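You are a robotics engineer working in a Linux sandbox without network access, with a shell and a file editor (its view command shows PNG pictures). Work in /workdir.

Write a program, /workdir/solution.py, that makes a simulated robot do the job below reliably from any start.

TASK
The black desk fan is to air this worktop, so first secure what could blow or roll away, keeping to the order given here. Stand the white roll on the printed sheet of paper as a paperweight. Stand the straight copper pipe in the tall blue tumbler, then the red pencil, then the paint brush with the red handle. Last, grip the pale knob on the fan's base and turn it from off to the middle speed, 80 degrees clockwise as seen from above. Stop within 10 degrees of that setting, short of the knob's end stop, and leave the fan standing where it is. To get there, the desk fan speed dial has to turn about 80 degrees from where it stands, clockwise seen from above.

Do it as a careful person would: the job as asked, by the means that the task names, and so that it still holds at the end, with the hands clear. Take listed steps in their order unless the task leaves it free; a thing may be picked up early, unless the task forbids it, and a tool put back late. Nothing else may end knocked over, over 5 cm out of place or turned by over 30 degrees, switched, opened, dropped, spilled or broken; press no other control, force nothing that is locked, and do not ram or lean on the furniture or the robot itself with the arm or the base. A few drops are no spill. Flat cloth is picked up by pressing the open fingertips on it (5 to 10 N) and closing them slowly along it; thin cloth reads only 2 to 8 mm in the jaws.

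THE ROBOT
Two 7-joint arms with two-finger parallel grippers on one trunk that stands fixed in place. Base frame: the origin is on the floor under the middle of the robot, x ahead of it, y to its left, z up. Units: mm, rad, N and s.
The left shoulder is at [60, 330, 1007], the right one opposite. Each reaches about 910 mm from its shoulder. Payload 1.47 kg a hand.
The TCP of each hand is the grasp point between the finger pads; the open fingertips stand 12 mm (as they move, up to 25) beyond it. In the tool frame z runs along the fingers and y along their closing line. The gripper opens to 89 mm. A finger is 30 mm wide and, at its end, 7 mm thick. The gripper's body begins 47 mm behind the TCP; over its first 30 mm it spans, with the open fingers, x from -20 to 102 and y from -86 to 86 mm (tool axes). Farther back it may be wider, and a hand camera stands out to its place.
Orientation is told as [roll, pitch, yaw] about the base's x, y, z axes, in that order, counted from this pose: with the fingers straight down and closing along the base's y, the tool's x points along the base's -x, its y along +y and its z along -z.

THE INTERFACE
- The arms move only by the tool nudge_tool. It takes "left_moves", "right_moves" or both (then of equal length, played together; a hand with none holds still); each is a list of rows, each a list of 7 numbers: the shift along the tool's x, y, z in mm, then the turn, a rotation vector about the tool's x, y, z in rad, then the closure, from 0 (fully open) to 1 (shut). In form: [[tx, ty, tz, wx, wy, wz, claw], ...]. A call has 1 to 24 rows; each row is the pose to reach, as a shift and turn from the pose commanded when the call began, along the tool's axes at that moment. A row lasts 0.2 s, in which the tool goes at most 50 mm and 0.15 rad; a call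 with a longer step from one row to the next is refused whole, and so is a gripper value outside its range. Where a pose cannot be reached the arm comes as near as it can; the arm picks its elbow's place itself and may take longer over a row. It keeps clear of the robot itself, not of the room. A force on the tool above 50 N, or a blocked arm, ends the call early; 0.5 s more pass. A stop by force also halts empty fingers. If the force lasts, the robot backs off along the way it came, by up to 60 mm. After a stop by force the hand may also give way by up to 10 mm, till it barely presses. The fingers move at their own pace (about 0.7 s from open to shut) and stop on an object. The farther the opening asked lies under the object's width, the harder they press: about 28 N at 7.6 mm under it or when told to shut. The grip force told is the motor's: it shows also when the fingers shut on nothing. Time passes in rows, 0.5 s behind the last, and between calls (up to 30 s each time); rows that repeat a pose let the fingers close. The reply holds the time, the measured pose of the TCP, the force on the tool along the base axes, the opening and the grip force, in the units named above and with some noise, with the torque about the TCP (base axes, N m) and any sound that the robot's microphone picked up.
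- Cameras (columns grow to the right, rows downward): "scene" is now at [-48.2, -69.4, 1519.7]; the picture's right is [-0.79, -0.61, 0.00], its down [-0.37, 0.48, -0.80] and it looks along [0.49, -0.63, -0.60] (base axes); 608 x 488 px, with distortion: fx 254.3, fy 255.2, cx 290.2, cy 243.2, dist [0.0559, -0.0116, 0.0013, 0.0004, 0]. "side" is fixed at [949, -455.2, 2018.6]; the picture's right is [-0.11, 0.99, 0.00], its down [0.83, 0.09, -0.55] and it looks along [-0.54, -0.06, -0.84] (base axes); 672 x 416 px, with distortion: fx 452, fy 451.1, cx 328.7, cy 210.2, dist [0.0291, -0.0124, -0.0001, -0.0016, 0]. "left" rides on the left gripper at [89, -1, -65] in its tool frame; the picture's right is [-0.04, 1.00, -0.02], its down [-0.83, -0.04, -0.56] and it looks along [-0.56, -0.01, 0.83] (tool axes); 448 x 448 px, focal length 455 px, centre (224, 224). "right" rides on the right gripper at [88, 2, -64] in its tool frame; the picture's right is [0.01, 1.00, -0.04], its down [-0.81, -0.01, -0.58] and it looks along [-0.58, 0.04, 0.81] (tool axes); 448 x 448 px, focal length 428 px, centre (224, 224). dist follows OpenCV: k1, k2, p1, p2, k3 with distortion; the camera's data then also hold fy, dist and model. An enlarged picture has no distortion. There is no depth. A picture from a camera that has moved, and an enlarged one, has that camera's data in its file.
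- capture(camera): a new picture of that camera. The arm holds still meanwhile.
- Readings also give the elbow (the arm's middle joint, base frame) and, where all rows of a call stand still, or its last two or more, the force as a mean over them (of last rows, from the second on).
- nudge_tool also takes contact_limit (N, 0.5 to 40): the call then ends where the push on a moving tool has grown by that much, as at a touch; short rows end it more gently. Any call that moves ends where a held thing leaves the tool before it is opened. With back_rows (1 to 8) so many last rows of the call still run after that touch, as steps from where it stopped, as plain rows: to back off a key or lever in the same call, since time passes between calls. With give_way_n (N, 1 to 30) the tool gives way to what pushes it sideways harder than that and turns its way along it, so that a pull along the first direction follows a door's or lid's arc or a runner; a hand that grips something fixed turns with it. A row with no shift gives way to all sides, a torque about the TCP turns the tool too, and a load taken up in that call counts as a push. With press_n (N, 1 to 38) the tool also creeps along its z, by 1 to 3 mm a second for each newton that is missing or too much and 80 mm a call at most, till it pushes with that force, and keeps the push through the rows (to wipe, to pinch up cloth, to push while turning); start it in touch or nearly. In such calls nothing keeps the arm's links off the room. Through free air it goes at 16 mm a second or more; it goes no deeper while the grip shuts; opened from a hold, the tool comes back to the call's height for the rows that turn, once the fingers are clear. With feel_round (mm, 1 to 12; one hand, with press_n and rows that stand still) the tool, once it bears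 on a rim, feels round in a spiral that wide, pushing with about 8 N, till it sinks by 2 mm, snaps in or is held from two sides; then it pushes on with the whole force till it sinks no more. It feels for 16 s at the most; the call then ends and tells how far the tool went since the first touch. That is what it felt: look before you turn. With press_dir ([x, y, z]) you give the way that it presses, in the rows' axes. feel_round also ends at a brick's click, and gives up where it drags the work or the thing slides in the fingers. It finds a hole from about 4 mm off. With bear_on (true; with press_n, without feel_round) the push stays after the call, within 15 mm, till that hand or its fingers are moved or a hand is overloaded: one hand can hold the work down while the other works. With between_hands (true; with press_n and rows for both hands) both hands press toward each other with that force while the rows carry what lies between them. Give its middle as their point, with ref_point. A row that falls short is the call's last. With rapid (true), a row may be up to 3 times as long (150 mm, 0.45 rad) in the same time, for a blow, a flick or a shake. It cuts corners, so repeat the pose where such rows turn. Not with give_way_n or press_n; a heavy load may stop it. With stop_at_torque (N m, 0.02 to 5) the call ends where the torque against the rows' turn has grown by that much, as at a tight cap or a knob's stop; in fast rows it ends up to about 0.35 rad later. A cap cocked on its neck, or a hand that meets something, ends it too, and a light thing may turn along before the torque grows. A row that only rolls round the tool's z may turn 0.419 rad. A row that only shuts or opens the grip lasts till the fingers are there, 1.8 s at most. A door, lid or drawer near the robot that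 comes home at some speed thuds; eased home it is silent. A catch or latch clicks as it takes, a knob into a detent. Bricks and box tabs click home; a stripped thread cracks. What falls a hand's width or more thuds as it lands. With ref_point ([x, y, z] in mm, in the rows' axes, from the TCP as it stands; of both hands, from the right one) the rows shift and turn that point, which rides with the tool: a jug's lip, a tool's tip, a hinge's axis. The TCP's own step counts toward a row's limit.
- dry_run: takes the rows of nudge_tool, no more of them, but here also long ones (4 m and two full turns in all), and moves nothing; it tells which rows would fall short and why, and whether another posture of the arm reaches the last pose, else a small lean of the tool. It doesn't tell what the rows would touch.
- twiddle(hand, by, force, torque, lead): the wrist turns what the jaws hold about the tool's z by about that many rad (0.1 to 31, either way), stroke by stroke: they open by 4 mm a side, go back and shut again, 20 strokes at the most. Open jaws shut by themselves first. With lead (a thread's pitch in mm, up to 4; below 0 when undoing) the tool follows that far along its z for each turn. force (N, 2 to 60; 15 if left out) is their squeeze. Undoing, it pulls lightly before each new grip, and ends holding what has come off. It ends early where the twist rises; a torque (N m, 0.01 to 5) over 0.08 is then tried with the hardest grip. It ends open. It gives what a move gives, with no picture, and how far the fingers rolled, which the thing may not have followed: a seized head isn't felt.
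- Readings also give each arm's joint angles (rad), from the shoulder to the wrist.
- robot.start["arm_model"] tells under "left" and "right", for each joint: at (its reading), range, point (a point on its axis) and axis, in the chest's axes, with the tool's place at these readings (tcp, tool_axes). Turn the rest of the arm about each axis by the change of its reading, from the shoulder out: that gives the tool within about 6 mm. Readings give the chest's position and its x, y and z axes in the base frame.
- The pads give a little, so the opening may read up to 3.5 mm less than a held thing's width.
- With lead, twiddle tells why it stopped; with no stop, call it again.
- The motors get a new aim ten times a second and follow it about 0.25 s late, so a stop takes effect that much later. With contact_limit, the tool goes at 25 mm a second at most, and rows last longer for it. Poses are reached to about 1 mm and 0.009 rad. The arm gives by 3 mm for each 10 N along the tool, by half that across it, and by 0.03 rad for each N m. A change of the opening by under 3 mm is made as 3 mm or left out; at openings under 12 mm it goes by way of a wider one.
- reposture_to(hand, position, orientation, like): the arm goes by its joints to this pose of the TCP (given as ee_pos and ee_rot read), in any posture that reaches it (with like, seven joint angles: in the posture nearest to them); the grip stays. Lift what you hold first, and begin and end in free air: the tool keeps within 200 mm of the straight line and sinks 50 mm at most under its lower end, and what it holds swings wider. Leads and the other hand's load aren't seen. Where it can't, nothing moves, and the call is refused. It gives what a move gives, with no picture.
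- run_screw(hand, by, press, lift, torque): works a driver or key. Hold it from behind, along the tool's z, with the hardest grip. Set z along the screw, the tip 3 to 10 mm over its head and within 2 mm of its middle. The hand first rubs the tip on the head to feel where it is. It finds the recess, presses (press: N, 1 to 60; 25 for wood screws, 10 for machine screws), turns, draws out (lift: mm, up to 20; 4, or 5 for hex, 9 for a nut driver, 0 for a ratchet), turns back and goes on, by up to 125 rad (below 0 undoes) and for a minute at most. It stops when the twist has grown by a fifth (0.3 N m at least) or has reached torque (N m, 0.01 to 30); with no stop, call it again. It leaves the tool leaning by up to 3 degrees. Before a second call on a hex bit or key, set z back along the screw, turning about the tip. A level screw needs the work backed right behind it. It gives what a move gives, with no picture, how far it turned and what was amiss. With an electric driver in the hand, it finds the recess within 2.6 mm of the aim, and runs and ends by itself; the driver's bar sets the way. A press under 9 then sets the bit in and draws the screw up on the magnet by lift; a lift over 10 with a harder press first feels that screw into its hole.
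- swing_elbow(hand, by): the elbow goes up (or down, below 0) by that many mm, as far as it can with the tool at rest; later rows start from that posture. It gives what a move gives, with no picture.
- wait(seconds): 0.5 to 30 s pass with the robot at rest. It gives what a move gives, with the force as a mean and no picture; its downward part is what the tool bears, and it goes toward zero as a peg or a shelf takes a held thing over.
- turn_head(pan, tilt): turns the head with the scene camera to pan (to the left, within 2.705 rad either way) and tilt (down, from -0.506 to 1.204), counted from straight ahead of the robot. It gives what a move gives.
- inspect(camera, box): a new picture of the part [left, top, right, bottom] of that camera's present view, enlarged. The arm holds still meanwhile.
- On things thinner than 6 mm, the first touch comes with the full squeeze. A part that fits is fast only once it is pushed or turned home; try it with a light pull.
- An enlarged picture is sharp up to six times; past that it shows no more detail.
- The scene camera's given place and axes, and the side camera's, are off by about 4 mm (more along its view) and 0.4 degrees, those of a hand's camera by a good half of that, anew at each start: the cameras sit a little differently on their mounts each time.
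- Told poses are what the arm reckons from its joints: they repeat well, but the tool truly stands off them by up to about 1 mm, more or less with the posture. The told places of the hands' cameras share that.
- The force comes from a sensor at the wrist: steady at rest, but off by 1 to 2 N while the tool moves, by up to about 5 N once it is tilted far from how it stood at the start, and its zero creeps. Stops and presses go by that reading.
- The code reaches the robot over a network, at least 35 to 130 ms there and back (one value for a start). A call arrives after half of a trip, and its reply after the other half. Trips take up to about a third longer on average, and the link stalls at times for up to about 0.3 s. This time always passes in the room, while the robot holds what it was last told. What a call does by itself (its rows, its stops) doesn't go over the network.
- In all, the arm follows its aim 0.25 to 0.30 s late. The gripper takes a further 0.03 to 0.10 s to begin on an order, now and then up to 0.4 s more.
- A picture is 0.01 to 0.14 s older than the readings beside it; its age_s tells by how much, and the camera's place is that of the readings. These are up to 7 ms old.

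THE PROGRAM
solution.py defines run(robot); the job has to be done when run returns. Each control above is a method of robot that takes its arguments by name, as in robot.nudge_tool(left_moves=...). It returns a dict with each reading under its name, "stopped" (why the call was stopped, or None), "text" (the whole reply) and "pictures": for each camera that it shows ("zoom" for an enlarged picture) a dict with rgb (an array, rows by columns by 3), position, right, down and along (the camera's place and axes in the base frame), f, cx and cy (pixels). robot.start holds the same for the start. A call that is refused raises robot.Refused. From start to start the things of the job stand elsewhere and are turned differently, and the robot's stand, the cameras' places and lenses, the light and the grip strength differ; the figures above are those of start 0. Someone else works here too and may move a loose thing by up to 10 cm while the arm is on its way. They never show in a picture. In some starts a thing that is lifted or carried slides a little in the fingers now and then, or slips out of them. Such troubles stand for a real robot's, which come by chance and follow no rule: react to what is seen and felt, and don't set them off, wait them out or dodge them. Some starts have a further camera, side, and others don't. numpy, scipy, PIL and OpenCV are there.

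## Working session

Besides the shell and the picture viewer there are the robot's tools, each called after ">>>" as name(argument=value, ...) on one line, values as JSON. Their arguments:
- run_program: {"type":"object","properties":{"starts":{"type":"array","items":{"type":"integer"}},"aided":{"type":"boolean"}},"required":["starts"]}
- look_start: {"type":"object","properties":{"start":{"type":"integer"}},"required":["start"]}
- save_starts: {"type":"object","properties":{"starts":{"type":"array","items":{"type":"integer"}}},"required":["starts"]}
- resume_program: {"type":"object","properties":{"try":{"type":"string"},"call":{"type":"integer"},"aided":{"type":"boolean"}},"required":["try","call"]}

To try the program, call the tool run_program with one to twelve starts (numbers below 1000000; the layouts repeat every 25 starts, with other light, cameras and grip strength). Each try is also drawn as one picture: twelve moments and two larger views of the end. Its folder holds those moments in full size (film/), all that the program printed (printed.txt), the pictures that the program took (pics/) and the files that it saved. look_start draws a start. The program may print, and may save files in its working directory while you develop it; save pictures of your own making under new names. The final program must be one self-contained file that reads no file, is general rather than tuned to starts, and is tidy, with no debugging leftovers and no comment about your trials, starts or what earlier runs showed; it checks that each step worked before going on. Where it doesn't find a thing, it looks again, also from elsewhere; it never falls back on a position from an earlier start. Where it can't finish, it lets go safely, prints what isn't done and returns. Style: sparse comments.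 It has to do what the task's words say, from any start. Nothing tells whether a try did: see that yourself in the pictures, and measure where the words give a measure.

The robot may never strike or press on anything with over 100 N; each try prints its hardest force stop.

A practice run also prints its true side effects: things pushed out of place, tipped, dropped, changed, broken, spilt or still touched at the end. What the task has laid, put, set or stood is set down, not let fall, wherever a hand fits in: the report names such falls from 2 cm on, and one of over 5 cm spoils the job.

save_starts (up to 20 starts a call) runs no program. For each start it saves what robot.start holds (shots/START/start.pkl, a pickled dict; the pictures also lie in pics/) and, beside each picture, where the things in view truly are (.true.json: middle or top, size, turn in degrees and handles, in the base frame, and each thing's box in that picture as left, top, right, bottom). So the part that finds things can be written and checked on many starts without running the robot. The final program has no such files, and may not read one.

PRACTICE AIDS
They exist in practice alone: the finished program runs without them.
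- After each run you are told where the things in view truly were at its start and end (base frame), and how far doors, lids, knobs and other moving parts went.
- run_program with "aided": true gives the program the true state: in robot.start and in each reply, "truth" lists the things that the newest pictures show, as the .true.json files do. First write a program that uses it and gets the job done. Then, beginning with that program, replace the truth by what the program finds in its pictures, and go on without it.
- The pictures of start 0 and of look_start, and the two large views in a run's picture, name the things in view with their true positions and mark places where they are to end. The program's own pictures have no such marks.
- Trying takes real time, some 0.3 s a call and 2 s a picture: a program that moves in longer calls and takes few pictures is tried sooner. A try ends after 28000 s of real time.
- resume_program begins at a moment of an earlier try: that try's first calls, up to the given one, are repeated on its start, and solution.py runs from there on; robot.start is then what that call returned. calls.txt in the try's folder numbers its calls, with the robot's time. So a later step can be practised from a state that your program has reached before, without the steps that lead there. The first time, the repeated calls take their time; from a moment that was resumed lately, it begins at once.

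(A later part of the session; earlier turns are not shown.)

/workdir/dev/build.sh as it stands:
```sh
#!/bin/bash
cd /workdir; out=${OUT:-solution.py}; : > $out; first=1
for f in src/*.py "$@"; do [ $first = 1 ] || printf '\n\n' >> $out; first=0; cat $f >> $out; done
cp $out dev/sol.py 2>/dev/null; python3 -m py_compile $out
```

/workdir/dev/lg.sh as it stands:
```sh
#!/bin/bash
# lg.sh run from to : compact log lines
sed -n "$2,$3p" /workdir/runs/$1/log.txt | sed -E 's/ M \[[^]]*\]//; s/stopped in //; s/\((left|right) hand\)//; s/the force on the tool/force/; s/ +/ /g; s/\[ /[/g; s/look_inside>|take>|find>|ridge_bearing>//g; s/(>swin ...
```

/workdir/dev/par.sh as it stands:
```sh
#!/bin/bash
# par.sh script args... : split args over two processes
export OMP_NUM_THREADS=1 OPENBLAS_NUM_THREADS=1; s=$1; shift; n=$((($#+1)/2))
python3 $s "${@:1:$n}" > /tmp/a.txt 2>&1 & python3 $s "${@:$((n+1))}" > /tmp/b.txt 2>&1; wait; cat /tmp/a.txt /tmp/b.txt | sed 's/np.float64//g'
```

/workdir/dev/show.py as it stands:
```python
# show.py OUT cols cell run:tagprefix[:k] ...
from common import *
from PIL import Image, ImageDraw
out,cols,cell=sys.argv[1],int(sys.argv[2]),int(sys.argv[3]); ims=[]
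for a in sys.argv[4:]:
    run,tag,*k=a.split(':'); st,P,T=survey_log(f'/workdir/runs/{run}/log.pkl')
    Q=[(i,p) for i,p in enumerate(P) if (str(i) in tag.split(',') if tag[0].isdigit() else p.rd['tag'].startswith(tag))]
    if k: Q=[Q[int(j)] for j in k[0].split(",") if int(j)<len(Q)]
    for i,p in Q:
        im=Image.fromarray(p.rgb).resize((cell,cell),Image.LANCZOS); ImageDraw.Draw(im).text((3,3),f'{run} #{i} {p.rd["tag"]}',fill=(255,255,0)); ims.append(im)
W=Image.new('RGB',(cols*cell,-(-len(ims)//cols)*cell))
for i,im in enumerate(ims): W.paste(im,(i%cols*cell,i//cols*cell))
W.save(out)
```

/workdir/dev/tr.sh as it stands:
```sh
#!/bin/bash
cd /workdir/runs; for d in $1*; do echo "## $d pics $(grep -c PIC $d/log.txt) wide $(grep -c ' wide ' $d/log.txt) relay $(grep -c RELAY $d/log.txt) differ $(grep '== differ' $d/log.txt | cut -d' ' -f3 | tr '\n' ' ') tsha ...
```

```bash
cd /workdir && dev/build.sh && cd dev && time ./par.sh t8.py $(seq 0 24)
```

```text
0 roll:r t40u f0 c0.7 | pipe:r t15u f69 c4.1 | pencil:r t45u f51 c3.7 | brush:r t-15u f113 c4.9 RELAY 9
1 roll:l t40u f0 c0.6 | pipe:l t45u f56 c4.0 | pencil:l t45u f54 c3.7 | brush:l t15u f20 c1.7 10
2 roll:l t20u f0 c0.4 | pipe:l t15u f73 c4.3 | pencil:l t60u f43 c4.3 | brush:l t-15u f21 c2.6 7
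3 roll:l t80u f0 c1.8 | pipe:l t15u f68 c4.1 | pencil:r t45u f54 c3.7 | brush:l t15u f18 c1.6 12
4 roll:r t60u f0 c1.1 | pipe:r t15u f64 c3.8 | pencil:r t45u f54 c3.7 | brush:r t45u f6 c1.3 6
5 roll:l t60u f0 c1.1 | pipe:l t15u f68 c4.1 | pencil:l t60u f40 c3.8 | brush:l t30u f18 c1.6 9
6 roll:r t20u f0 c0.4 | pipe:r t45u f54 c4.0 | pencil:r t45u f52 c3.8 | brush:r t-15u f20 c2.4 8
7 roll:l t60u f0 c2.2 | pipe:l t-0d f73 c4.4 | pencil:l t60u f39 c3.7 | brush:l t15u f5 c3.1 5
8 roll:l t60u f0 c1.1 | pipe:l t45u f55 c4.0 | pencil:l t60u f41 c8.8 RELAY | brush:l t15u f19 c1.8 13
9 roll:l t40u f0 c0.7 | pipe:l t-0d f74 c5.1 | pencil:l t60u f38 c3.7 | brush:l t45u f16 c1.9 8
10 roll:l t20u f0 c0.4 | pipe:l t15u f73 c4.4 | pencil:l t45u f55 c3.9 | brush:l t0d f19 c1.7 11
11 roll:l t40u f0 c0.6 | pipe:l t45u f56 c3.8 | pencil:r t45u f54 c3.7 | brush:l t15u f20 c1.6 14
12 roll:l t60d f0 c1.3 | pipe:l t-0d f74 c4.5 | pencil:l t45u f56 c3.8 | brush:l t-30u f110 c4.9 RELAY 8
13 roll:r t40u f0 c1.5 | pipe:r t30u f67 c4.1 | pencil:r t60u f39 c3.7 | brush:r t-45u f219 c5.6 RELAY 9
14 roll:l t80u f0 c1.8 | pipe:r t45u f55 c3.9 | pencil:r t45u f53 c3.6 | brush:l t30u f21 c1.9 10
15 roll:r t40u f0 c0.6 | pipe:r t45u f56 c3.9 | pencil:r t30u f64 c4.0 | brush:r t-15u f20 c2.5 7
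16 roll:l t20u f0 c0.4 | pipe:l t15u f72 c4.3 | pencil:l t15u f72 c4.3 | brush:l t-15d f22 c2.0 11
17 roll:l t20u f0 c0.5 | pipe:l t45u f55 c4.2 | pencil:l t45u f55 c3.8 | brush:l t0d f19 c1.6 8
18 roll:l t20u f0 c0.5 | pipe:l t15u f64 c3.9 | pencil:l t60u f38 c3.7 | brush:l t0d f18 c1.6 10
19 roll:l t20u f0 c3.7 RELAY | pipe:r t15u f66 c4.0 | pencil:l t45u f54 c3.7 | brush:l t-15u f110 c4.8 RELAY 18
20 roll:l t40u f0 c0.6 | pipe:l t45u f57 c3.9 | pencil:l t45u f55 c4.1 | brush:l t0d f19 c1.7 10
21 roll:l t40u f0 c0.6 | pipe:l t45u f56 c3.8 | pencil:l t45u f54 c3.9 | brush:l t0d f20 c1.7 8
22 roll:r t40u f0 c0.9 | pipe:r t45u f55 c3.8 | pencil:r t45u f53 c3.8 | brush:r t15u f19 c1.6 7
23 roll:l t40u f0 c0.8 | pipe:l t-0d f82 c4.8 | pencil:l t45u f54 c4.0 | brush:l t15u f20 c1.6 13
24 roll:l t40u f0 c0.7 | pipe:l t45u f56 c4.0 | pencil:r t45u f54 c3.8 | brush:l t15u f20 c1.6 13
real	2m4.644s
user	4m0.224s
sys	0m3.140s
```

```bash
cd /workdir && dev/build.sh dev/x_log.py
```

```text
(no output)
```

>>> run_program(starts=[311,312,314,315,316,317,318,319,320,321,322,323])

```text
start 311: the program ran to its end; ended at 346 s after 176 calls; force stops 0; side effects: none; picture: runs/020_start311/film.png
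truly, at the start (base frame, mm): masking film roll middle [814.0, 394.0, 969.0], turned 17.0 degrees; delivery note middle [807.0, 38.0, 922.0], its own corners [[725.0, 141.0, 921.0], [683.0, -5.0, 921.0], [890.0, -64.0, 922.0], [932.0, 82.0, 921.0]], 100% lying open; copper pipe offcut middle [512.0, 296.0, 929.0], turned 49.0 degrees; tall tumbler middle [489.0, 6.0, 1014.0], turned 34.0 degrees; carpenters pencil middle [484.0, 100.0, 925.0], turned 4.0 degrees; paint brush middle [813.0, 277.0, 930.0], turned -168.0 degrees; desk fan speed dial middle [574.0, -238.0, 970.0], turned to 0.0 degrees (shut 0.0, open 120.0); desk fan vanes middle [600.0, -253.0, 1193.0], turned to 0.0 degrees (shut 0.0, open 180.0)
truly, at the end (base frame, mm): masking film roll middle [808.0, 37.0, 970.0], turned -42.0 degrees; delivery note middle [807.0, 38.0, 921.0], its own corners [[725.0, 141.0, 921.0], [683.0, -4.0, 921.0], [889.0, -65.0, 922.0], [932.0, 81.0, 921.0]], 100% lying open; copper pipe offcut middle [477.0, 2.0, 986.0], turned -47.0 degrees; tall tumbler middle [489.0, 6.0, 1014.0], turned 34.0 degrees; carpenters pencil middle [513.0, 14.0, 990.0], turned -159.0 degrees; paint brush middle [495.0, 6.0, 1038.0], turned -64.0 degrees; desk fan speed dial middle [574.0, -239.0, 970.0], turned to 80.4 degrees (shut 0.0, open 120.0)
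truly, parts that move: desk fan speed dial turns from 0 (shut) to 120 (open) degrees: 0 at the start, 0 to 80.5 on the way, 80.4 at the end; desk fan vanes turns from 0 (shut) to 180 (open) degrees: 0 at the start, 0 to 81557.3 on the way, 81557.3 at the end; shallow china cupboard door turns from 0 (shut) to 100 (open) degrees: 0 at the start, 0 to 0 on the way, 0 at the end; shallow glass cupboard door turns from 0 (shut) to 100 (open) degrees: 0 at the start, 0 to 0 on the way, 0 at the end

start 312: the program ran to its end; ended at 343 s after 191 calls; force stops 0; side effects: none; picture: runs/020_start312/film.png
truly, at the start (base frame, mm): masking film roll middle [673.0, 822.0, 900.0], turned -172.0 degrees; delivery note middle [742.0, 478.0, 855.0], its own corners [[665.0, 571.0, 855.0], [628.0, 436.0, 855.0], [819.0, 384.0, 855.0], [855.0, 519.0, 855.0]], 100% lying open; copper pipe offcut middle [522.0, 657.0, 861.0], turned 44.0 degrees; tall tumbler middle [536.0, 536.0, 939.0], turned -132.0 degrees; carpenters pencil middle [445.0, 558.0, 858.0], turned -84.0 degrees; paint brush middle [772.0, 711.0, 862.0], turned -6.0 degrees; desk fan speed dial middle [552.0, 138.0, 899.0], turned to 0.0 degrees (shut 0.0, open 120.0); desk fan vanes middle [569.0, 159.0, 1104.0], turned to 0.0 degrees (shut 0.0, open 180.0); desk fan middle [593.0, 190.0, 1042.0], turned -39.0 degrees
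truly, at the end (base frame, mm): masking film roll middle [740.0, 479.0, 900.0], turned 157.0 degrees; delivery note middle [741.0, 478.0, 855.0], its own corners [[665.0, 571.0, 855.0], [628.0, 437.0, 855.0], [818.0, 384.0, 855.0], [855.0, 518.0, 855.0]], 100% lying open; copper pipe offcut middle [532.0, 527.0, 914.0], turned -118.0 degrees; tall tumbler middle [536.0, 536.0, 939.0], turned -132.0 degrees; carpenters pencil middle [520.0, 537.0, 915.0], turned 84.0 degrees; paint brush middle [534.0, 536.0, 960.0], turned -138.0 degrees; desk fan speed dial middle [552.0, 138.0, 899.0], turned to 80.2 degrees (shut 0.0, open 120.0)
truly, parts that move: desk fan speed dial turns from 0 (shut) to 120 (open) degrees: 0 at the start, 0 to 80.2 on the way, 80.2 at the end; desk fan vanes turns from 0 (shut) to 180 (open) degrees: 0 at the start, 0 to 67199.7 on the way, 67199.7 at the end; outer curved door turns from 0 (shut) to 80 (open) degrees: 0 at the start, 0 to 0 on the way, 0 at the end; shallow glass cupboard door turns from 0 (shut) to 100 (open) degrees: 19 at the start, 19 to 19 on the way, 19 at the end; shallow china cupboard door turns from 0 (shut) to 100 (open) degrees: 0 at the start, 0 to 0 on the way, 0 at the end

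start 314: the program ran to its end; ended at 184 s after 127 calls; force stops 0; side effects: tape roll lies mostly off the cloth; picture: runs/020_start314/film.png
truly, at the start (base frame, mm): masking film roll middle [810.0, 182.0, 977.0], turned 90.0 degrees; delivery note middle [827.0, -141.0, 927.0], its own corners [[757.0, -27.0, 927.0], [697.0, -168.0, 927.0], [896.0, -254.0, 928.0], [957.0, -114.0, 927.0]], 100% lying open; copper pipe offcut middle [644.0, 107.0, 935.0], turned 66.0 degrees; tall tumbler middle [615.0, -250.0, 1020.0], turned -158.0 degrees; carpenters pencil middle [490.0, 124.0, 931.0], turned -66.0 degrees; paint brush middle [820.0, 87.0, 936.0], turned 177.0 degrees; desk fan speed dial middle [545.0, -444.0, 976.0], turned to 0.0 degrees (shut 0.0, open 120.0); desk fan vanes middle [575.0, -443.0, 1201.0], turned to 0.0 degrees (shut 0.0, open 180.0)
truly, at the end (base frame, mm): masking film roll middle [810.0, 182.0, 977.0], turned 90.0 degrees; delivery note middle [827.0, -141.0, 927.0], its own corners [[757.0, -27.0, 927.0], [697.0, -168.0, 927.0], [896.0, -254.0, 928.0], [957.0, -114.0, 927.0]], 100% lying open; copper pipe offcut middle [644.0, 107.0, 935.0], turned 66.0 degrees; tall tumbler middle [615.0, -250.0, 1020.0], turned -158.0 degrees; carpenters pencil middle [490.0, 124.0, 931.0], turned -66.0 degrees; paint brush middle [820.0, 87.0, 936.0], turned 177.0 degrees; desk fan speed dial middle [545.0, -444.0, 976.0], turned to 0.0 degrees (shut 0.0, open 120.0)
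truly, parts that move: desk fan speed dial turns from 0 (shut) to 120 (open) degrees: 0 at the start, 0 to 0 on the way, 0 at the end; desk fan vanes turns from 0 (shut) to 180 (open) degrees: 0 at the start, 0 to 0 on the way, 0 at the end; shallow glass cupboard door turns from 0 (shut) to 100 (open) degrees: 0 at the start, 0 to 0 on the way, 0 at the end
Stopped because the roll is no longer where it was seen. Not done: stand the roll on the sheet, stand the pipe in the tumbler, stand the pencil in the tumbler, stand the brush in the tumbler, turn the knob to the middle speed.

start 315: the program ran to its end; ended at 310 s after 165 calls; force stops 0; side effects: none; picture: runs/020_start315/film.png
truly, at the start (base frame, mm): masking film roll middle [774.0, -594.0, 958.0], turned 151.0 degrees; delivery note middle [510.0, -827.0, 910.0], its own corners [[537.0, -701.0, 910.0], [401.0, -759.0, 910.0], [483.0, -952.0, 910.0], [619.0, -894.0, 910.0]], 100% lying open; copper pipe offcut middle [581.0, -333.0, 917.0], turned 11.0 degrees; tall tumbler middle [458.0, -541.0, 1000.0], turned -65.0 degrees; carpenters pencil middle [374.0, -595.0, 913.0], turned -54.0 degrees; paint brush middle [607.0, -645.0, 918.0], turned -29.0 degrees; desk fan speed dial middle [155.0, -823.0, 957.0], turned to 0.0 degrees (shut 0.0, open 120.0)
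truly, at the end (base frame, mm): masking film roll middle [511.0, -827.0, 958.0], turned 1.0 degrees; delivery note middle [510.0, -826.0, 910.0], its own corners [[539.0, -701.0, 910.0], [402.0, -757.0, 910.0], [482.0, -951.0, 910.0], [619.0, -895.0, 910.0]], 100% lying open; copper pipe offcut middle [444.0, -540.0, 974.0], turned -63.0 degrees; tall tumbler middle [458.0, -541.0, 1000.0], turned -65.0 degrees; carpenters pencil middle [458.0, -552.0, 973.0], turned 18.0 degrees; paint brush middle [463.0, -541.0, 1023.0], turned -128.0 degrees; desk fan speed dial middle [155.0, -823.0, 957.0], turned to 80.1 degrees (shut 0.0, open 120.0)
truly, parts that move: desk fan speed dial turns from 0 (shut) to 120 (open) degrees: 0 at the start, 0 to 80.1 on the way, 80.1 at the end; desk fan vanes turns from 0 (shut) to 180 (open) degrees: 0 at the start, 0 to 45147.4 on the way, 45147.4 at the end; shallow glass cupboard door turns from 0 (shut) to 100 (open) degrees: 18.1 at the start, 18.1 to 18.1 on the way, 18.1 at the end

start 316: the program ran to its end; ended at 483 s after 251 calls; force stops 0; side effects: none; picture: runs/020_start316/film.png
truly, at the start (base frame, mm): masking film roll middle [401.0, 848.0, 1003.0], turned -130.0 degrees; delivery note middle [631.0, 554.0, 954.0], its own corners [[498.0, 573.0, 954.0], [568.0, 434.0, 954.0], [765.0, 534.0, 955.0], [695.0, 673.0, 954.0]], 100% lying open; copper pipe offcut middle [364.0, 461.0, 962.0], turned -5.0 degrees; tall tumbler middle [528.0, 309.0, 1049.0], turned -66.0 degrees; carpenters pencil middle [285.0, 379.0, 958.0], turned 165.0 degrees; paint brush middle [463.0, 766.0, 963.0], turned 56.0 degrees; desk fan speed dial middle [642.0, 178.0, 1004.0], turned to 0.0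 degrees (shut 0.0, open 120.0)
truly, at the end (base frame, mm): masking film roll middle [633.0, 554.0, 1004.0], turned 171.0 degrees; delivery note middle [631.0, 554.0, 954.0], its own corners [[498.0, 573.0, 954.0], [568.0, 434.0, 954.0], [765.0, 534.0, 955.0], [694.0, 673.0, 954.0]], 100% lying open; copper pipe offcut middle [519.0, 312.0, 1021.0], turned -24.0 degrees; tall tumbler middle [528.0, 309.0, 1049.0], turned -67.0 degrees; carpenters pencil middle [536.0, 302.0, 1019.0], turned 44.0 degrees; paint brush middle [533.0, 314.0, 1073.0], turned -99.0 degrees; desk fan speed dial middle [642.0, 178.0, 1004.0], turned to 81.3 degrees (shut 0.0, open 120.0)
truly, parts that move: desk fan speed dial turns from 0 (shut) to 120 (open) degrees: 0 at the start, 0 to 81.4 on the way, 81.3 at the end; desk fan vanes turns from 0 (shut) to 180 (open) degrees: 0 at the start, 0 to 93110.2 on the way, 93110.2 at the end; shallow glass cupboard door turns from 0 (shut) to 100 (open) degrees: 0 at the start, 0 to 0 on the way, 0 at the end

start 317: the program ran to its end; ended at 352 s after 189 calls; force stops 0; side effects: none; picture: runs/020_start317/film.png
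truly, at the start (base frame, mm): masking film roll middle [546.0, 822.0, 1010.0], turned -51.0 degrees; delivery note middle [739.0, 513.0, 958.0], its own corners [[608.0, 545.0, 958.0], [666.0, 400.0, 958.0], [871.0, 482.0, 959.0], [813.0, 627.0, 958.0]], 100% lying open; copper pipe offcut middle [402.0, 548.0, 966.0], turned 9.0 degrees; tall tumbler middle [444.0, 445.0, 1053.0], turned 126.0 degrees; carpenters pencil middle [561.0, 374.0, 962.0], turned -127.0 degrees; paint brush middle [569.0, 672.0, 967.0], turned -138.0 degrees; desk fan speed dial middle [740.0, 98.0, 1008.0], turned to 0.0 degrees (shut 0.0, open 120.0); drink shaker lid middle [313.0, 831.0, 1162.0], turned -138.0 degrees; drink shaker middle [313.0, 831.0, 1044.0], turned -138.0 degrees
truly, at the end (base frame, mm): masking film roll middle [739.0, 513.0, 1010.0], turned -110.0 degrees; delivery note middle [739.0, 513.0, 958.0], its own corners [[607.0, 544.0, 958.0], [666.0, 400.0, 958.0], [871.0, 482.0, 959.0], [813.0, 627.0, 958.0]], 100% lying open; copper pipe offcut middle [458.0, 441.0, 1026.0], turned 110.0 degrees; tall tumbler middle [445.0, 448.0, 1053.0], turned 125.0 degrees; carpenters pencil middle [434.0, 443.0, 1024.0], turned 129.0 degrees; paint brush middle [446.0, 448.0, 1076.0], turned -99.0 degrees; desk fan speed dial middle [741.0, 98.0, 1008.0], turned to 81.1 degrees (shut 0.0, open 120.0)
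truly, parts that move: desk fan speed dial turns from 0 (shut) to 120 (open) degrees: 0 at the start, 0 to 81.1 on the way, 81.1 at the end; desk fan vanes turns from 0 (shut) to 180 (open) degrees: 0 at the start, 0 to 91316.7 on the way, 91316.7 at the end; shallow glass cupboard door turns from 0 (shut) to 100 (open) degrees: 0 at the start, 0 to 0 on the way, 0 at the end

start 318: the program ran to its end; ended at 386 s after 216 calls; force stops 0; side effects: none; picture: runs/020_start318/film.png
truly, at the start (base frame, mm): masking film roll middle [155.0, 915.0, 876.0], turned -159.0 degrees; delivery note middle [460.0, 955.0, 829.0], its own corners [[361.0, 889.0, 829.0], [489.0, 840.0, 829.0], [558.0, 1022.0, 829.0], [430.0, 1070.0, 829.0]], 100% lying open; copper pipe offcut middle [362.0, 666.0, 836.0], turned 167.0 degrees; tall tumbler middle [534.0, 656.0, 912.0], turned 73.0 degrees; carpenters pencil middle [262.0, 784.0, 832.0], turned -8.0 degrees; paint brush middle [256.0, 940.0, 837.0], turned -91.0 degrees; desk fan speed dial middle [736.0, 702.0, 873.0], turned to 0.0 degrees (shut 0.0, open 120.0); drink shaker lid middle [-8.0, 808.0, 1006.0], turned -109.0 degrees; drink shaker middle [-8.0, 808.0, 904.0], turned -109.0 degrees
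truly, at the end (base frame, mm): masking film roll middle [460.0, 955.0, 876.0], turned 141.0 degrees; delivery note middle [460.0, 955.0, 829.0], its own corners [[361.0, 889.0, 829.0], [489.0, 840.0, 829.0], [558.0, 1022.0, 829.0], [430.0, 1070.0, 829.0]], 100% lying open; copper pipe offcut middle [530.0, 650.0, 888.0], turned -96.0 degrees; tall tumbler middle [534.0, 656.0, 912.0], turned 73.0 degrees; carpenters pencil middle [543.0, 638.0, 891.0], turned -129.0 degrees; paint brush middle [535.0, 657.0, 933.0], turned -157.0 degrees; desk fan speed dial middle [737.0, 702.0, 873.0], turned to 80.5 degrees (shut 0.0, open 120.0)
truly, parts that move: desk fan speed dial turns from 0 (shut) to 120 (open) degrees: 0 at the start, 0 to 87.4 on the way, 80.5 at the end; desk fan vanes turns from 0 (shut) to 180 (open) degrees: 0 at the start, 0 to 71469 on the way, 71469 at the end; shallow glass cupboard door turns from 0 (shut) to 100 (open) degrees: 0 at the start, 0 to 0 on the way, 0 at the end; shallow china cupboard door turns from 0 (shut) to 100 (open) degrees: 0 at the start, 0 to 0 on the way, 0 at the end

start 319: the program ran to its end; ended at 480 s after 251 calls; force stops 0; side effects: none; picture: runs/020_start319/film.png
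truly, at the start (base frame, mm): masking film roll middle [819.0, 206.0, 900.0], turned 80.0 degrees; delivery note middle [789.0, -135.0, 854.0], its own corners [[718.0, -36.0, 854.0], [672.0, -169.0, 854.0], [860.0, -235.0, 854.0], [907.0, -102.0, 854.0]], 100% lying open; copper pipe offcut middle [578.0, 63.0, 860.0], turned 153.0 degrees; tall tumbler middle [621.0, -22.0, 939.0], turned -86.0 degrees; carpenters pencil middle [459.0, -76.0, 857.0], turned -95.0 degrees; paint brush middle [779.0, 105.0, 861.0], turned -12.0 degrees; desk fan speed dial middle [548.0, -467.0, 898.0], turned to 0.0 degrees (shut 0.0, open 120.0); drink shaker lid middle [636.0, 250.0, 1037.0], turned 153.0 degrees
truly, at the end (base frame, mm): masking film roll middle [789.0, -135.0, 901.0], turned 141.0 degrees; delivery note middle [789.0, -136.0, 854.0], its own corners [[718.0, -36.0, 854.0], [671.0, -169.0, 854.0], [860.0, -235.0, 854.0], [906.0, -102.0, 854.0]], 100% lying open; copper pipe offcut middle [626.0, -14.0, 914.0], turned -102.0 degrees; tall tumbler middle [621.0, -22.0, 939.0], turned -86.0 degrees; carpenters pencil middle [618.0, -47.0, 917.0], turned 69.0 degrees; paint brush middle [616.0, -29.0, 962.0], turned 41.0 degrees; desk fan speed dial middle [548.0, -467.0, 898.0], turned to 81.2 degrees (shut 0.0, open 120.0)
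truly, parts that move: desk fan speed dial turns from 0 (shut) to 120 (open) degrees: 0 at the start, 0 to 81.2 on the way, 81.2 at the end; desk fan vanes turns from 0 (shut) to 180 (open) degrees: 0 at the start, 0 to 46838.8 on the way, 46838.8 at the end; shallow china cupboard door turns from 0 (shut) to 100 (open) degrees: 18.2 at the start, 18.2 to 18.2 on the way, 18.2 at the end; shallow glass cupboard door turns from 0 (shut) to 100 (open) degrees: 0 at the start, 0 to 0 on the way, 0 at the end

start 320: the program ran to its end; ended at 385 s after 202 calls; force stops 0; side effects: none; picture: runs/020_start320/film.png
truly, at the start (base frame, mm): masking film roll middle [548.0, 810.0, 1015.0], turned -127.0 degrees; delivery note middle [756.0, 493.0, 962.0], its own corners [[622.0, 523.0, 962.0], [683.0, 377.0, 962.0], [889.0, 463.0, 962.0], [829.0, 609.0, 962.0]], 100% lying open; copper pipe offcut middle [243.0, 563.0, 970.0], turned 111.0 degrees; tall tumbler middle [578.0, 237.0, 1058.0], turned -103.0 degrees; carpenters pencil middle [401.0, 364.0, 966.0], turned -173.0 degrees; paint brush middle [505.0, 666.0, 971.0], turned 130.0 degrees; desk fan speed dial middle [757.0, 64.0, 1012.0], turned to 0.0 degrees (shut 0.0, open 120.0)
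truly, at the end (base frame, mm): masking film roll middle [755.0, 493.0, 1015.0], turned 173.0 degrees; delivery note middle [756.0, 493.0, 962.0], its own corners [[622.0, 523.0, 962.0], [683.0, 377.0, 962.0], [890.0, 463.0, 962.0], [829.0, 609.0, 962.0]], 100% lying open; copper pipe offcut middle [551.0, 243.0, 1031.0], turned -10.0 degrees; tall tumbler middle [569.0, 240.0, 1058.0], turned -106.0 degrees; carpenters pencil middle [572.0, 263.0, 1033.0], turned 146.0 degrees; paint brush middle [576.0, 236.0, 1083.0], turned 166.0 degrees; desk fan speed dial middle [757.0, 64.0, 1012.0], turned to 79.8 degrees (shut 0.0, open 120.0)
truly, parts that move: desk fan speed dial turns from 0 (shut) to 120 (open) degrees: 0 at the start, 0 to 79.8 on the way, 79.8 at the end; desk fan vanes turns from 0 (shut) to 180 (open) degrees: 0 at the start, 0 to 79900.2 on the way, 79900.2 at the end

start 321: the program ran to its end; ended at 396 s after 210 calls; force stops 0; side effects: none; picture: runs/020_start321/film.png
truly, at the start (base frame, mm): masking film roll middle [560.0, 845.0, 1021.0], turned 54.0 degrees; delivery note middle [727.0, 516.0, 969.0], its own corners [[591.0, 541.0, 969.0], [657.0, 396.0, 969.0], [862.0, 490.0, 969.0], [796.0, 635.0, 969.0]], 100% lying open; copper pipe offcut middle [237.0, 602.0, 977.0], turned 153.0 degrees; tall tumbler middle [512.0, 240.0, 1066.0], turned 144.0 degrees; carpenters pencil middle [367.0, 448.0, 973.0], turned 153.0 degrees; paint brush middle [492.0, 625.0, 978.0], turned -127.0 degrees; desk fan speed dial middle [793.0, 72.0, 1020.0], turned to 0.0 degrees (shut 0.0, open 120.0)
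truly, at the end (base frame, mm): masking film roll middle [728.0, 516.0, 1021.0], turned 21.0 degrees; delivery note middle [727.0, 516.0, 969.0], its own corners [[591.0, 542.0, 969.0], [657.0, 397.0, 969.0], [862.0, 490.0, 969.0], [797.0, 634.0, 969.0]], 100% lying open; copper pipe offcut middle [512.0, 256.0, 1038.0], turned -50.0 degrees; tall tumbler middle [511.0, 240.0, 1066.0], turned 144.0 degrees; carpenters pencil middle [515.0, 210.0, 1041.0], turned 168.0 degrees; paint brush middle [502.0, 237.0, 1091.0], turned 109.0 degrees; desk fan speed dial middle [809.0, 72.0, 1020.0], turned to 85.8 degrees (shut 0.0, open 120.0)
truly, parts that move: desk fan speed dial turns from 0 (shut) to 120 (open) degrees: 0 at the start, 0 to 85.8 on the way, 85.8 at the end; desk fan vanes turns from 0 (shut) to 180 (open) degrees: 0 at the start, -1.7 to 44514 on the way, 44514 at the end

start 322: the program ran to its end; ended at 348 s after 185 calls; force stops 0; side effects: none; picture: runs/020_start322/film.png
truly, at the start (base frame, mm): masking film roll middle [700.0, -878.0, 952.0], turned -11.0 degrees; delivery note middle [421.0, -1048.0, 905.0], its own corners [[436.0, -920.0, 905.0], [306.0, -992.0, 905.0], [407.0, -1176.0, 905.0], [537.0, -1104.0, 905.0]], 100% lying open; copper pipe offcut middle [303.0, -845.0, 912.0], turned 38.0 degrees; tall tumbler middle [161.0, -881.0, 995.0], turned 134.0 degrees; carpenters pencil middle [420.0, -577.0, 908.0], turned 106.0 degrees; paint brush middle [545.0, -861.0, 913.0], turned 135.0 degrees; desk fan speed dial middle [10.0, -1135.0, 952.0], turned to 0.0 degrees (shut 0.0, open 120.0)
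truly, at the end (base frame, mm): masking film roll middle [421.0, -1049.0, 953.0], turned -40.0 degrees; delivery note middle [422.0, -1049.0, 905.0], its own corners [[438.0, -922.0, 905.0], [307.0, -991.0, 905.0], [406.0, -1176.0, 905.0], [536.0, -1107.0, 905.0]], 100% lying open; copper pipe offcut middle [152.0, -892.0, 969.0], turned -178.0 degrees; tall tumbler middle [161.0, -881.0, 995.0], turned 134.0 degrees; carpenters pencil middle [186.0, -883.0, 972.0], turned 0.0 degrees; paint brush middle [160.0, -869.0, 1019.0], turned -86.0 degrees; desk fan speed dial middle [10.0, -1134.0, 952.0], turned to 79.3 degrees (shut 0.0, open 120.0)
truly, parts that move: desk fan speed dial turns from 0 (shut) to 120 (open) degrees: 0 at the start, 0 to 87 on the way, 79.3 at the end; desk fan vanes turns from 0 (shut) to 180 (open) degrees: 0 at the start, 0 to 96996.1 on the way, 96996.1 at the end; shallow glass cupboard door turns from 0 (shut) to 100 (open) degrees: 18.2 at the start, 18.2 to 18.2 on the way, 18.2 at the end

start 323: the program ran to its end; ended at 317 s after 174 calls; force stops 0; side effects: none; picture: runs/020_start323/film.png
truly, at the start (base frame, mm): masking film roll middle [844.0, 366.0, 1004.0], turned -64.0 degrees; delivery note middle [810.0, 21.0, 954.0], its own corners [[724.0, 127.0, 953.0], [682.0, -24.0, 953.0], [896.0, -84.0, 954.0], [939.0, 67.0, 953.0]], 100% lying open; copper pipe offcut middle [685.0, 171.0, 961.0], turned 28.0 degrees; tall tumbler middle [529.0, 50.0, 1049.0], turned -46.0 degrees; carpenters pencil middle [544.0, 254.0, 957.0], turned -134.0 degrees; paint brush middle [777.0, 252.0, 962.0], turned -178.0 degrees; desk fan speed dial middle [586.0, -259.0, 1003.0], turned to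 0.0 degrees (shut 0.0, open 120.0); desk fan vanes middle [604.0, -283.0, 1234.0], turned to 0.0 degrees (shut 0.0, open 180.0)
truly, at the end (base frame, mm): masking film roll middle [809.0, 23.0, 1005.0], turned -124.0 degrees; delivery note middle [811.0, 21.0, 953.0], its own corners [[726.0, 127.0, 953.0], [683.0, -24.0, 953.0], [897.0, -85.0, 954.0], [940.0, 66.0, 953.0]], 100% lying open; copper pipe offcut middle [537.0, 57.0, 1021.0], turned 25.0 degrees; tall tumbler middle [529.0, 50.0, 1049.0], turned -46.0 degrees; carpenters pencil middle [534.0, 25.0, 1024.0], turned -79.0 degrees; paint brush middle [518.0, 47.0, 1074.0], turned -61.0 degrees; desk fan speed dial middle [585.0, -260.0, 1003.0], turned to 80.4 degrees (shut 0.0, open 120.0)
truly, parts that move: desk fan speed dial turns from 0 (shut) to 120 (open) degrees: 0 at the start, 0 to 80.4 on the way, 80.4 at the end; desk fan vanes turns from 0 (shut) to 180 (open) degrees: 0 at the start, 0 to 92703.1 on the way, 92703.1 at the end
```

```bash
cd /workdir
dev/tr.sh 020
```

```text
## 020_start311 pics 43 wide 0 relay 0 differ 0.92 0.51 0.6  tshare 1.0 1.0 1.0 
## 020_start312 pics 45 wide 0 relay 1 differ 0.88 0.62 0.7  tshare 1.0 1.0 1.0 
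## 020_start314 pics 53 wide 0 relay 0 differ  tshare 
60:TROUBLE Trouble the roll is no longer where it was seen
76:TROUBLE Trouble the roll is no longer where it was seen
93:TROUBLE Trouble the roll is no longer where it was seen
109:TROUBLE Trouble the roll is no longer where it was seen
126:TROUBLE Trouble the roll is no longer where it was seen
143:TROUBLE Trouble the roll is no longer where it was seen
160:TROUBLE Trouble the roll is no longer where it was seen
177:TROUBLE Trouble the roll is no longer where it was seen
193:TROUBLE Trouble the roll is no longer where it was seen
209:TROUBLE Trouble the roll is no longer where it was seen
## 020_start315 pics 41 wide 0 relay 0 differ 0.87 0.72 0.66  tshare 1.0 1.0 1.0 
## 020_start316 pics 57 wide 1 relay 0 differ 0.92 0.64 0.83  tshare 1.0 0.29 1.0 1.0 
151:TROUBLE Trouble the tumbler is no longer where it was seen
225:TROUBLE Trouble the brush slipped out of the fingers
## 020_start317 pics 46 wide 0 relay 0 differ 0.89 0.52 0.84  tshare 0.99 0.99 1.0 
56:TROUBLE Trouble the roll is no longer where it was seen
## 020_start318 pics 50 wide 0 relay 0 differ 1.03 0.61 0.8  tshare 0.72 1.0 0.98 
57:TROUBLE Trouble the roll is no longer where it was seen
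148:TROUBLE Trouble the pencil slipped out of the fingers
## 020_start319 pics 50 wide 0 relay 2 differ 0.76 0.34 0.45  tshare 1.0 1.0 1.0 
## 020_start320 pics 46 wide 0 relay 0 differ 0.95 0.32 0.88  tshare 1.0 0.34 1.0 
176:TROUBLE Trouble the arm was stopped: stopped (left hand): the held thing left the tool; the commanded pose is now the measured one
## 020_start321 pics 52 wide 0 relay 0 differ 0.9 0.37 0.57  tshare 0.99 0.98 0.99 
57:TROUBLE Trouble the roll is no longer where it was seen
184:TROUBLE Trouble the arm was stopped: stopped (left hand): the held thing left the tool; the commanded pose is now the measured one
244:TROUBLE Trouble a finger met the fan
## 020_start322 pics 43 wide 0 relay 0 differ 0.61 0.42 0.5  tshare 1.0 1.0 0.99 
## 020_start323 pics 42 wide 0 relay 0 differ 1.01 0.38 0.52  tshare 1.0 1.0 0.99 
```

```bash
cd /workdir && dev/lg.sh 020_start314 44 80; grep -h '== share' runs/020*/log.txt | awk '{print $3,$4}' | sort | uniq -c | awk '{printf "%s:%s x%s; ",$2,$3,$1}'; echo; grep -B1 -h 'share roll 0\.[0-6]\|share tumbler 0\.[0-7]' runs/020_start31[678]/log.txt runs/020_start32*/log.txt; dev/lg.sh 020_start321 232 275
```

```text
 40 t66.6 repos l calibrate>face>sw [640.2 -101.8 1133.9] F [0.4 -0.1 -2.8] g 88.4 
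 41 t68.4 repos l calibrate>face>sw [605.3 -141.7 1178.8] F [0.7 -0.5 -3.6] g 88.4 
 PIC 13 left sheet calibrate el55 [0.3, 5.5, 6.3]
== calibrate [] left [-1.1 -1.6] cpu0
== find ['sheet'] [825.2 -141.8 927. ] yaw 157 [217.5 153.5 0.5] cpu1
 43 t71.1 repos l face>sw [683.5 77.3 1162.6] F [0.6 -1.1 -2.2] g 88.4 
 PIC 14 left roll find el58 [0.2, 0.8, 8.0]
== find ['roll'] [809.6 179.9 927. ] yaw 0 [73.7 73.7 99.5] cpu1
== plan_pick [] left tilt 80 u along 0 skew 0.0 open 89 cost 1.9 cpu1
 45 t75.3 repos l grasp>sw [741.5 138.9 1056.3] F [0.5 -1.9 -2.7] g 88.4 
 PIC 15 left check_place
== share roll 1.0
 47 t77.6 nudge l grasp>move [805.8 179.3 1043.8] F [1. -1.3 -2.9] g 88.4 
 PIC 16 left check_place
== share roll 0.5
!! grasp [] Trouble the roll is no longer where it was seen
TROUBLE Trouble the roll is no longer where it was seen
== free_hands [] cpu0
 49 t80.2 repos l face>sw [688.4 -92.7 1226.1] F [0.5 -0.6 -3. ] g 88.4 
 PIC 17 left sheet find el70 [0.3, 4.8, 5.2]
== find ['sheet'] [825. -141.8 927. ] yaw 157 [217.7 153.3 0.5] cpu1
 51 t82.8 repos l face>sw [689.8 79.8 1163.3] F [1.3 -1.5 -2.6] g 88.4 
 PIC 18 left roll find el58 [0.2, 0.8, 7.9]
== find ['roll'] [809.5 180. 927. ] yaw 0 [73.6 73.6 99.5] cpu1
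== plan_pick [] left tilt 80 u along 0 skew 0.0 open 89 cost 2.0 cpu1
 53 t85.6 repos l grasp>sw [741.4 140.9 1056.5] F [0.4 -2. -2.9] g 88.4 
 PIC 19 left check_place
== share roll 1.0
 55 t86.9 nudge l grasp>move [804.7 176.3 1042.6] F [1. -2. -2.5] g 88.4 
 PIC 20 left check_place
== share roll 0.48
!! grasp [] Trouble the roll is no longer where it was seen
TROUBLE Trouble the roll is no longer where it was seen
== free_hands [] cpu0
 57 t89.1 repos l face>sw [771.2 53. 1180.3] F [0.9 -0.7 -2.8] g 88.4 
 58 t90.4 repos l face>sw [688.7 -91.9 1225.6] F [0.4 -0.4 -3. ] g 88.4 
 PIC 21 left sheet find el70 [0.3, 4.8, 5.3]
brush:0.71 x1; brush:0.77 x1; brush:0.96 x2; brush:0.99 x2; brush:1.0 x26; pencil:1.0 x26; pipe:1.0 x22; roll:0.22 x1; roll:0.4 x1; roll:0.48 x2; roll:0.49 x4; roll:0.5 x2; roll:0.52 x2; roll:0.69 x1; roll:0.81 x3; roll:0.82 x1; roll:0.89 x1; roll:0.91 x1; roll:0.97 x1; roll:1.0 x28; tumbler:0.29 x1; tumbler:0.34 x1; tumbler:0.72 x1; tumbler:0.98 x2; tumbler:0.99 x6; tumbler:1.0 x23; 
   PIC 32 left  check_place
== share tumbler 0.29
--
   PIC 15 left  check_place
== share roll 0.22
--
   PIC 15 left  check_place
== share roll 0.69
--
   PIC 26 left  check_place
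== share tumbler 0.72
--
   PIC 29 left  check_place
== share tumbler 0.34
--
   PIC 16 left  check_place
== share roll 0.4
== find ['knob'] [793.4 72. 1008. ] yaw -89 [34.3 34.3 27.8] cpu2
 165 t311.5 repos r face>sw [820.3 -76. 1082.1] F [0. 0.1 0. ] g 88.8 
 166 t314.8 repos r face>sw [669.8 24.2 1082.2] F [-0.1 0.4 0.1] g 88.8 
 PIC 47 right knob find el40 [0.6]
== find ['knob'] [793.4 71.4 1007.7] yaw -90 [34. 34. 27.6] cpu1
 168 t318.5 nudge r stroke>approach_knob>jaws [670. 24.3 1082.2] F [0. 0.1 -0.1] g 54.0 
 169 t320.9 repos r stroke>approach_knob>sw [786.4 27.1 1000. ] F [-2. -1.6 1.8] g 55.9 
 170 t323.5 repos r stroke>approach_knob>sw [784.2 18. 1054.8] F [-0.2 -0.1 0.2] g 54.3 
 171 t326.1 nudge r stroke>feel [790.6 50. 1039.4] F [1.6 0.2 0.8] g 54.8 STOP row 10 : force changed by as much as was asked; the 
 172 t327.3 nudge r stroke>jaws [790.2 49.3 1039.2] F [2.3 -0.7 1.1] g 54.8 
 173 t328.8 nudge r stroke [780.5 2.4 1061.5] F [-0.2 0.2 0.3] g 54.3 
!! stroke [] Trouble a finger met the fan
TROUBLE Trouble a finger met the fan
== free_hands [] cpu0
 174 t330.5 nudge r face>jaws [780.6 2.5 1061.2] F [-0.4 0. 0.2] g 88.8 
 175 t331.8 repos r face>sw [774.4 -59.4 1081.7] F [0. 0. 0.2] g 88.8 
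 PIC 48 right knob find el40 [0.5]
== find ['knob'] [808.9 72.5 1008.2] yaw -97 [34.5 34.5 27.9] cpu1
 177 t334.9 repos r face>park>sw [654.3 -158.1 1453.1] F [0.3 0. -0.3] g 88.8 
 178 t336.8 repos r face>park>sw [255.3 -330.8 1756.3] F [0.1 0.3 0. ] g 88.8 
 179 t340.5 repos l face>sw [622.6 0.9 1367.3] F [0.1 0.1 -0.1] g 88.8 
 180 t341.6 repos l face>sw [658.1 26.6 1166.1] F [0.1 0.4 -0.5] g 88.8 
 181 t343.2 repos l face>sw [681.5 30.9 1109.9] F [-0.3 0.5 -0.1] g 88.8 
 182 t344.5 repos l face>sw [694.6 29.5 1082.6] F [-0.2 -0.1 -0.3] g 88.8 
 PIC 49 left knob find el40 [0.7]
== find ['knob'] [809.9 73.6 1006.9] yaw -98 [33.4 33.4 27. ] cpu2
 184 t348.8 repos l stroke>approach_knob>park>sw [652.3 50.5 1189. ] F [-0.2 0.3 -0.1] g 88.8 
 185 t351.1 repos l stroke>approach_knob>park>sw [368.9 209.8 1715.5] F [0.5 -0.1 -0.4] g 88.8 
 186 t352.1 repos l stroke>approach_knob>park>sw [255.2 329.9 1756.2] F [0.1 -0.7 -0.7] g 88.8 
 187 t353.8 nudge r stroke>approach_knob>jaws [254.8 -329.6 1756. ] F [0. 0.3 -0.2] g 52.9 
 188 t356.4 repos r stroke>approach_knob>sw [652.4 -140.3 1475.1] F [0.1 0.2 0.1] g 52.9 
 189 t359.0 repos r stroke>approach_knob>sw [790.8 21.3 1054.9] F [-0.1 0. 0.1] g 52.9 
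 190 t362.6 nudge r stroke>feel [806.5 66.7 1030. ] F [0. -0.1 0.2] g 52.9 
 191 t364.1 nudge r stroke>jaws [806.7 66.6 1029.7] F [0.7 -0.2 0.3] g 33.2 
 192 t366.7 nudge r stroke [803.5 69.1 1029.5] F [-3.2 -2.4 0. ] g 33.2 
 193 t368.1 nudge r stroke>jaws [804.2 69.4 1029.5] F [-0.1 0.3 0. ] g 53.7 
 194 t369.5 nudge r stroke [763.6 42.6 1050.9] F [0.2 0.2 0. ] g 53.7 
== stroke [] 72.0 -> 36.1 cpu2
 195 t371.9 repos r stroke>approach_knob>sw [803.8 6.6 1137. ] F [-0.1 0.2 0.1] g 53.7 
 196 t374.0 repos r stroke>approach_knob>sw [816. -28.7 1088.2] F [-0.1 0.1 0.3] g 53.7 
 197 t375.3 repos r stroke>approach_knob>sw [790.7 22.1 1053.6] F [-0.1 -0.2 0.4] g 53.7 
 198 t378.1 nudge r stroke>feel [806.4 67.3 1030.9] F [-0.1 -0.2 0. ] g 53.7 
 199 t379.8 nudge r stroke>jaws [806.8 66.6 1031. ] F [-0.8 0.4 0.2] g 33.2 
 200 t382.4 nudge r stroke [803.8 69. 1031. ] F [-0.3 -0.2 -0.1] g 33.2 click
```

```bash
cd /workdir/dev && python3 show.py ../pics/t.png 4 330 020_start314:15,16 020_start317:15 020_start318:15 020_start321:15,16 020_start316:32 020_start320:29 020_start321:46,47,48,49; ../dev/lg.sh 020_start321 275 300; grep '== survey' ../runs/020_start321/log.txt
```

```text
 200 t382.4 nudge r stroke [803.8 69. 1031. ] F [-0.3 -0.2 -0.1] g 33.2 click
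 201 t383.8 nudge r stroke>jaws [803.8 69.1 1031. ] F [0. 0. 0.] g 53.7 
 202 t385.4 nudge r stroke [763.6 42.2 1053.4] F [0.1 0. 0.3] g 53.7 
== stroke [] 35.9 -> 35.8 cpu1
 203 t386.9 nudge r face>jaws [763.7 42.3 1053.4] F [0.2 0.1 0.1] g 88.8 
 204 t388.3 repos r face>sw [709.8 -14.4 1080.1] F [0.2 -0.1 0.2] g 88.8 
 PIC 50 right knob find el40 [0.6]
== find ['knob'] [808.9 72.1 1008. ] yaw -170 [34.3 34.3 27.8] cpu1
 206 t391.2 repos r face>sw [789.7 -58.1 1082.4] F [0.1 -0.2 -0.1] g 88.8 
 PIC 51 right knob find el40 [0.4]
== find ['knob'] [808.8 71. 1008. ] yaw -170 [34.3 34.3 27.8] cpu1
== free_hands [] cpu0
 208 t394.1 repos r withdraw>park>sw [647.4 -168.1 1447.5] F [-0.1 0.1 0.3] g 88.8 
 209 t396.0 repos r withdraw>park>sw [253.9 -329.6 1756.7] F [0.1 0.1 0.1] g 88.8 
== survey [] 972.5 roll [555.3 839.8 972.5] yaw 0 [ 75.   75.  100.7]  | sheet [724.9 510.9 972.5] yaw 24 [226.1 158.8   0.5]  | tumbler [512.8 237.5 972.5] yaw 0 [ 78.9  78.9 190.1]  | pipe [236.2 601.1 972.5] yaw 152 [126.4  14.9  14. ]  | pencil [373.7 443.6 972.5] yaw 153 [137.8  15.1   7. ]  | brush [490.3 627.2 972.5] yaw 52 [228.5  48.7  17. ]  | fan [782.3  67.1 972.5] yaw -99 [415.4 415.4 415.4]  | knob [ 782.3   67.1 1010.5] yaw -99 [33.7 33.7 27.3]  cpu13
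```

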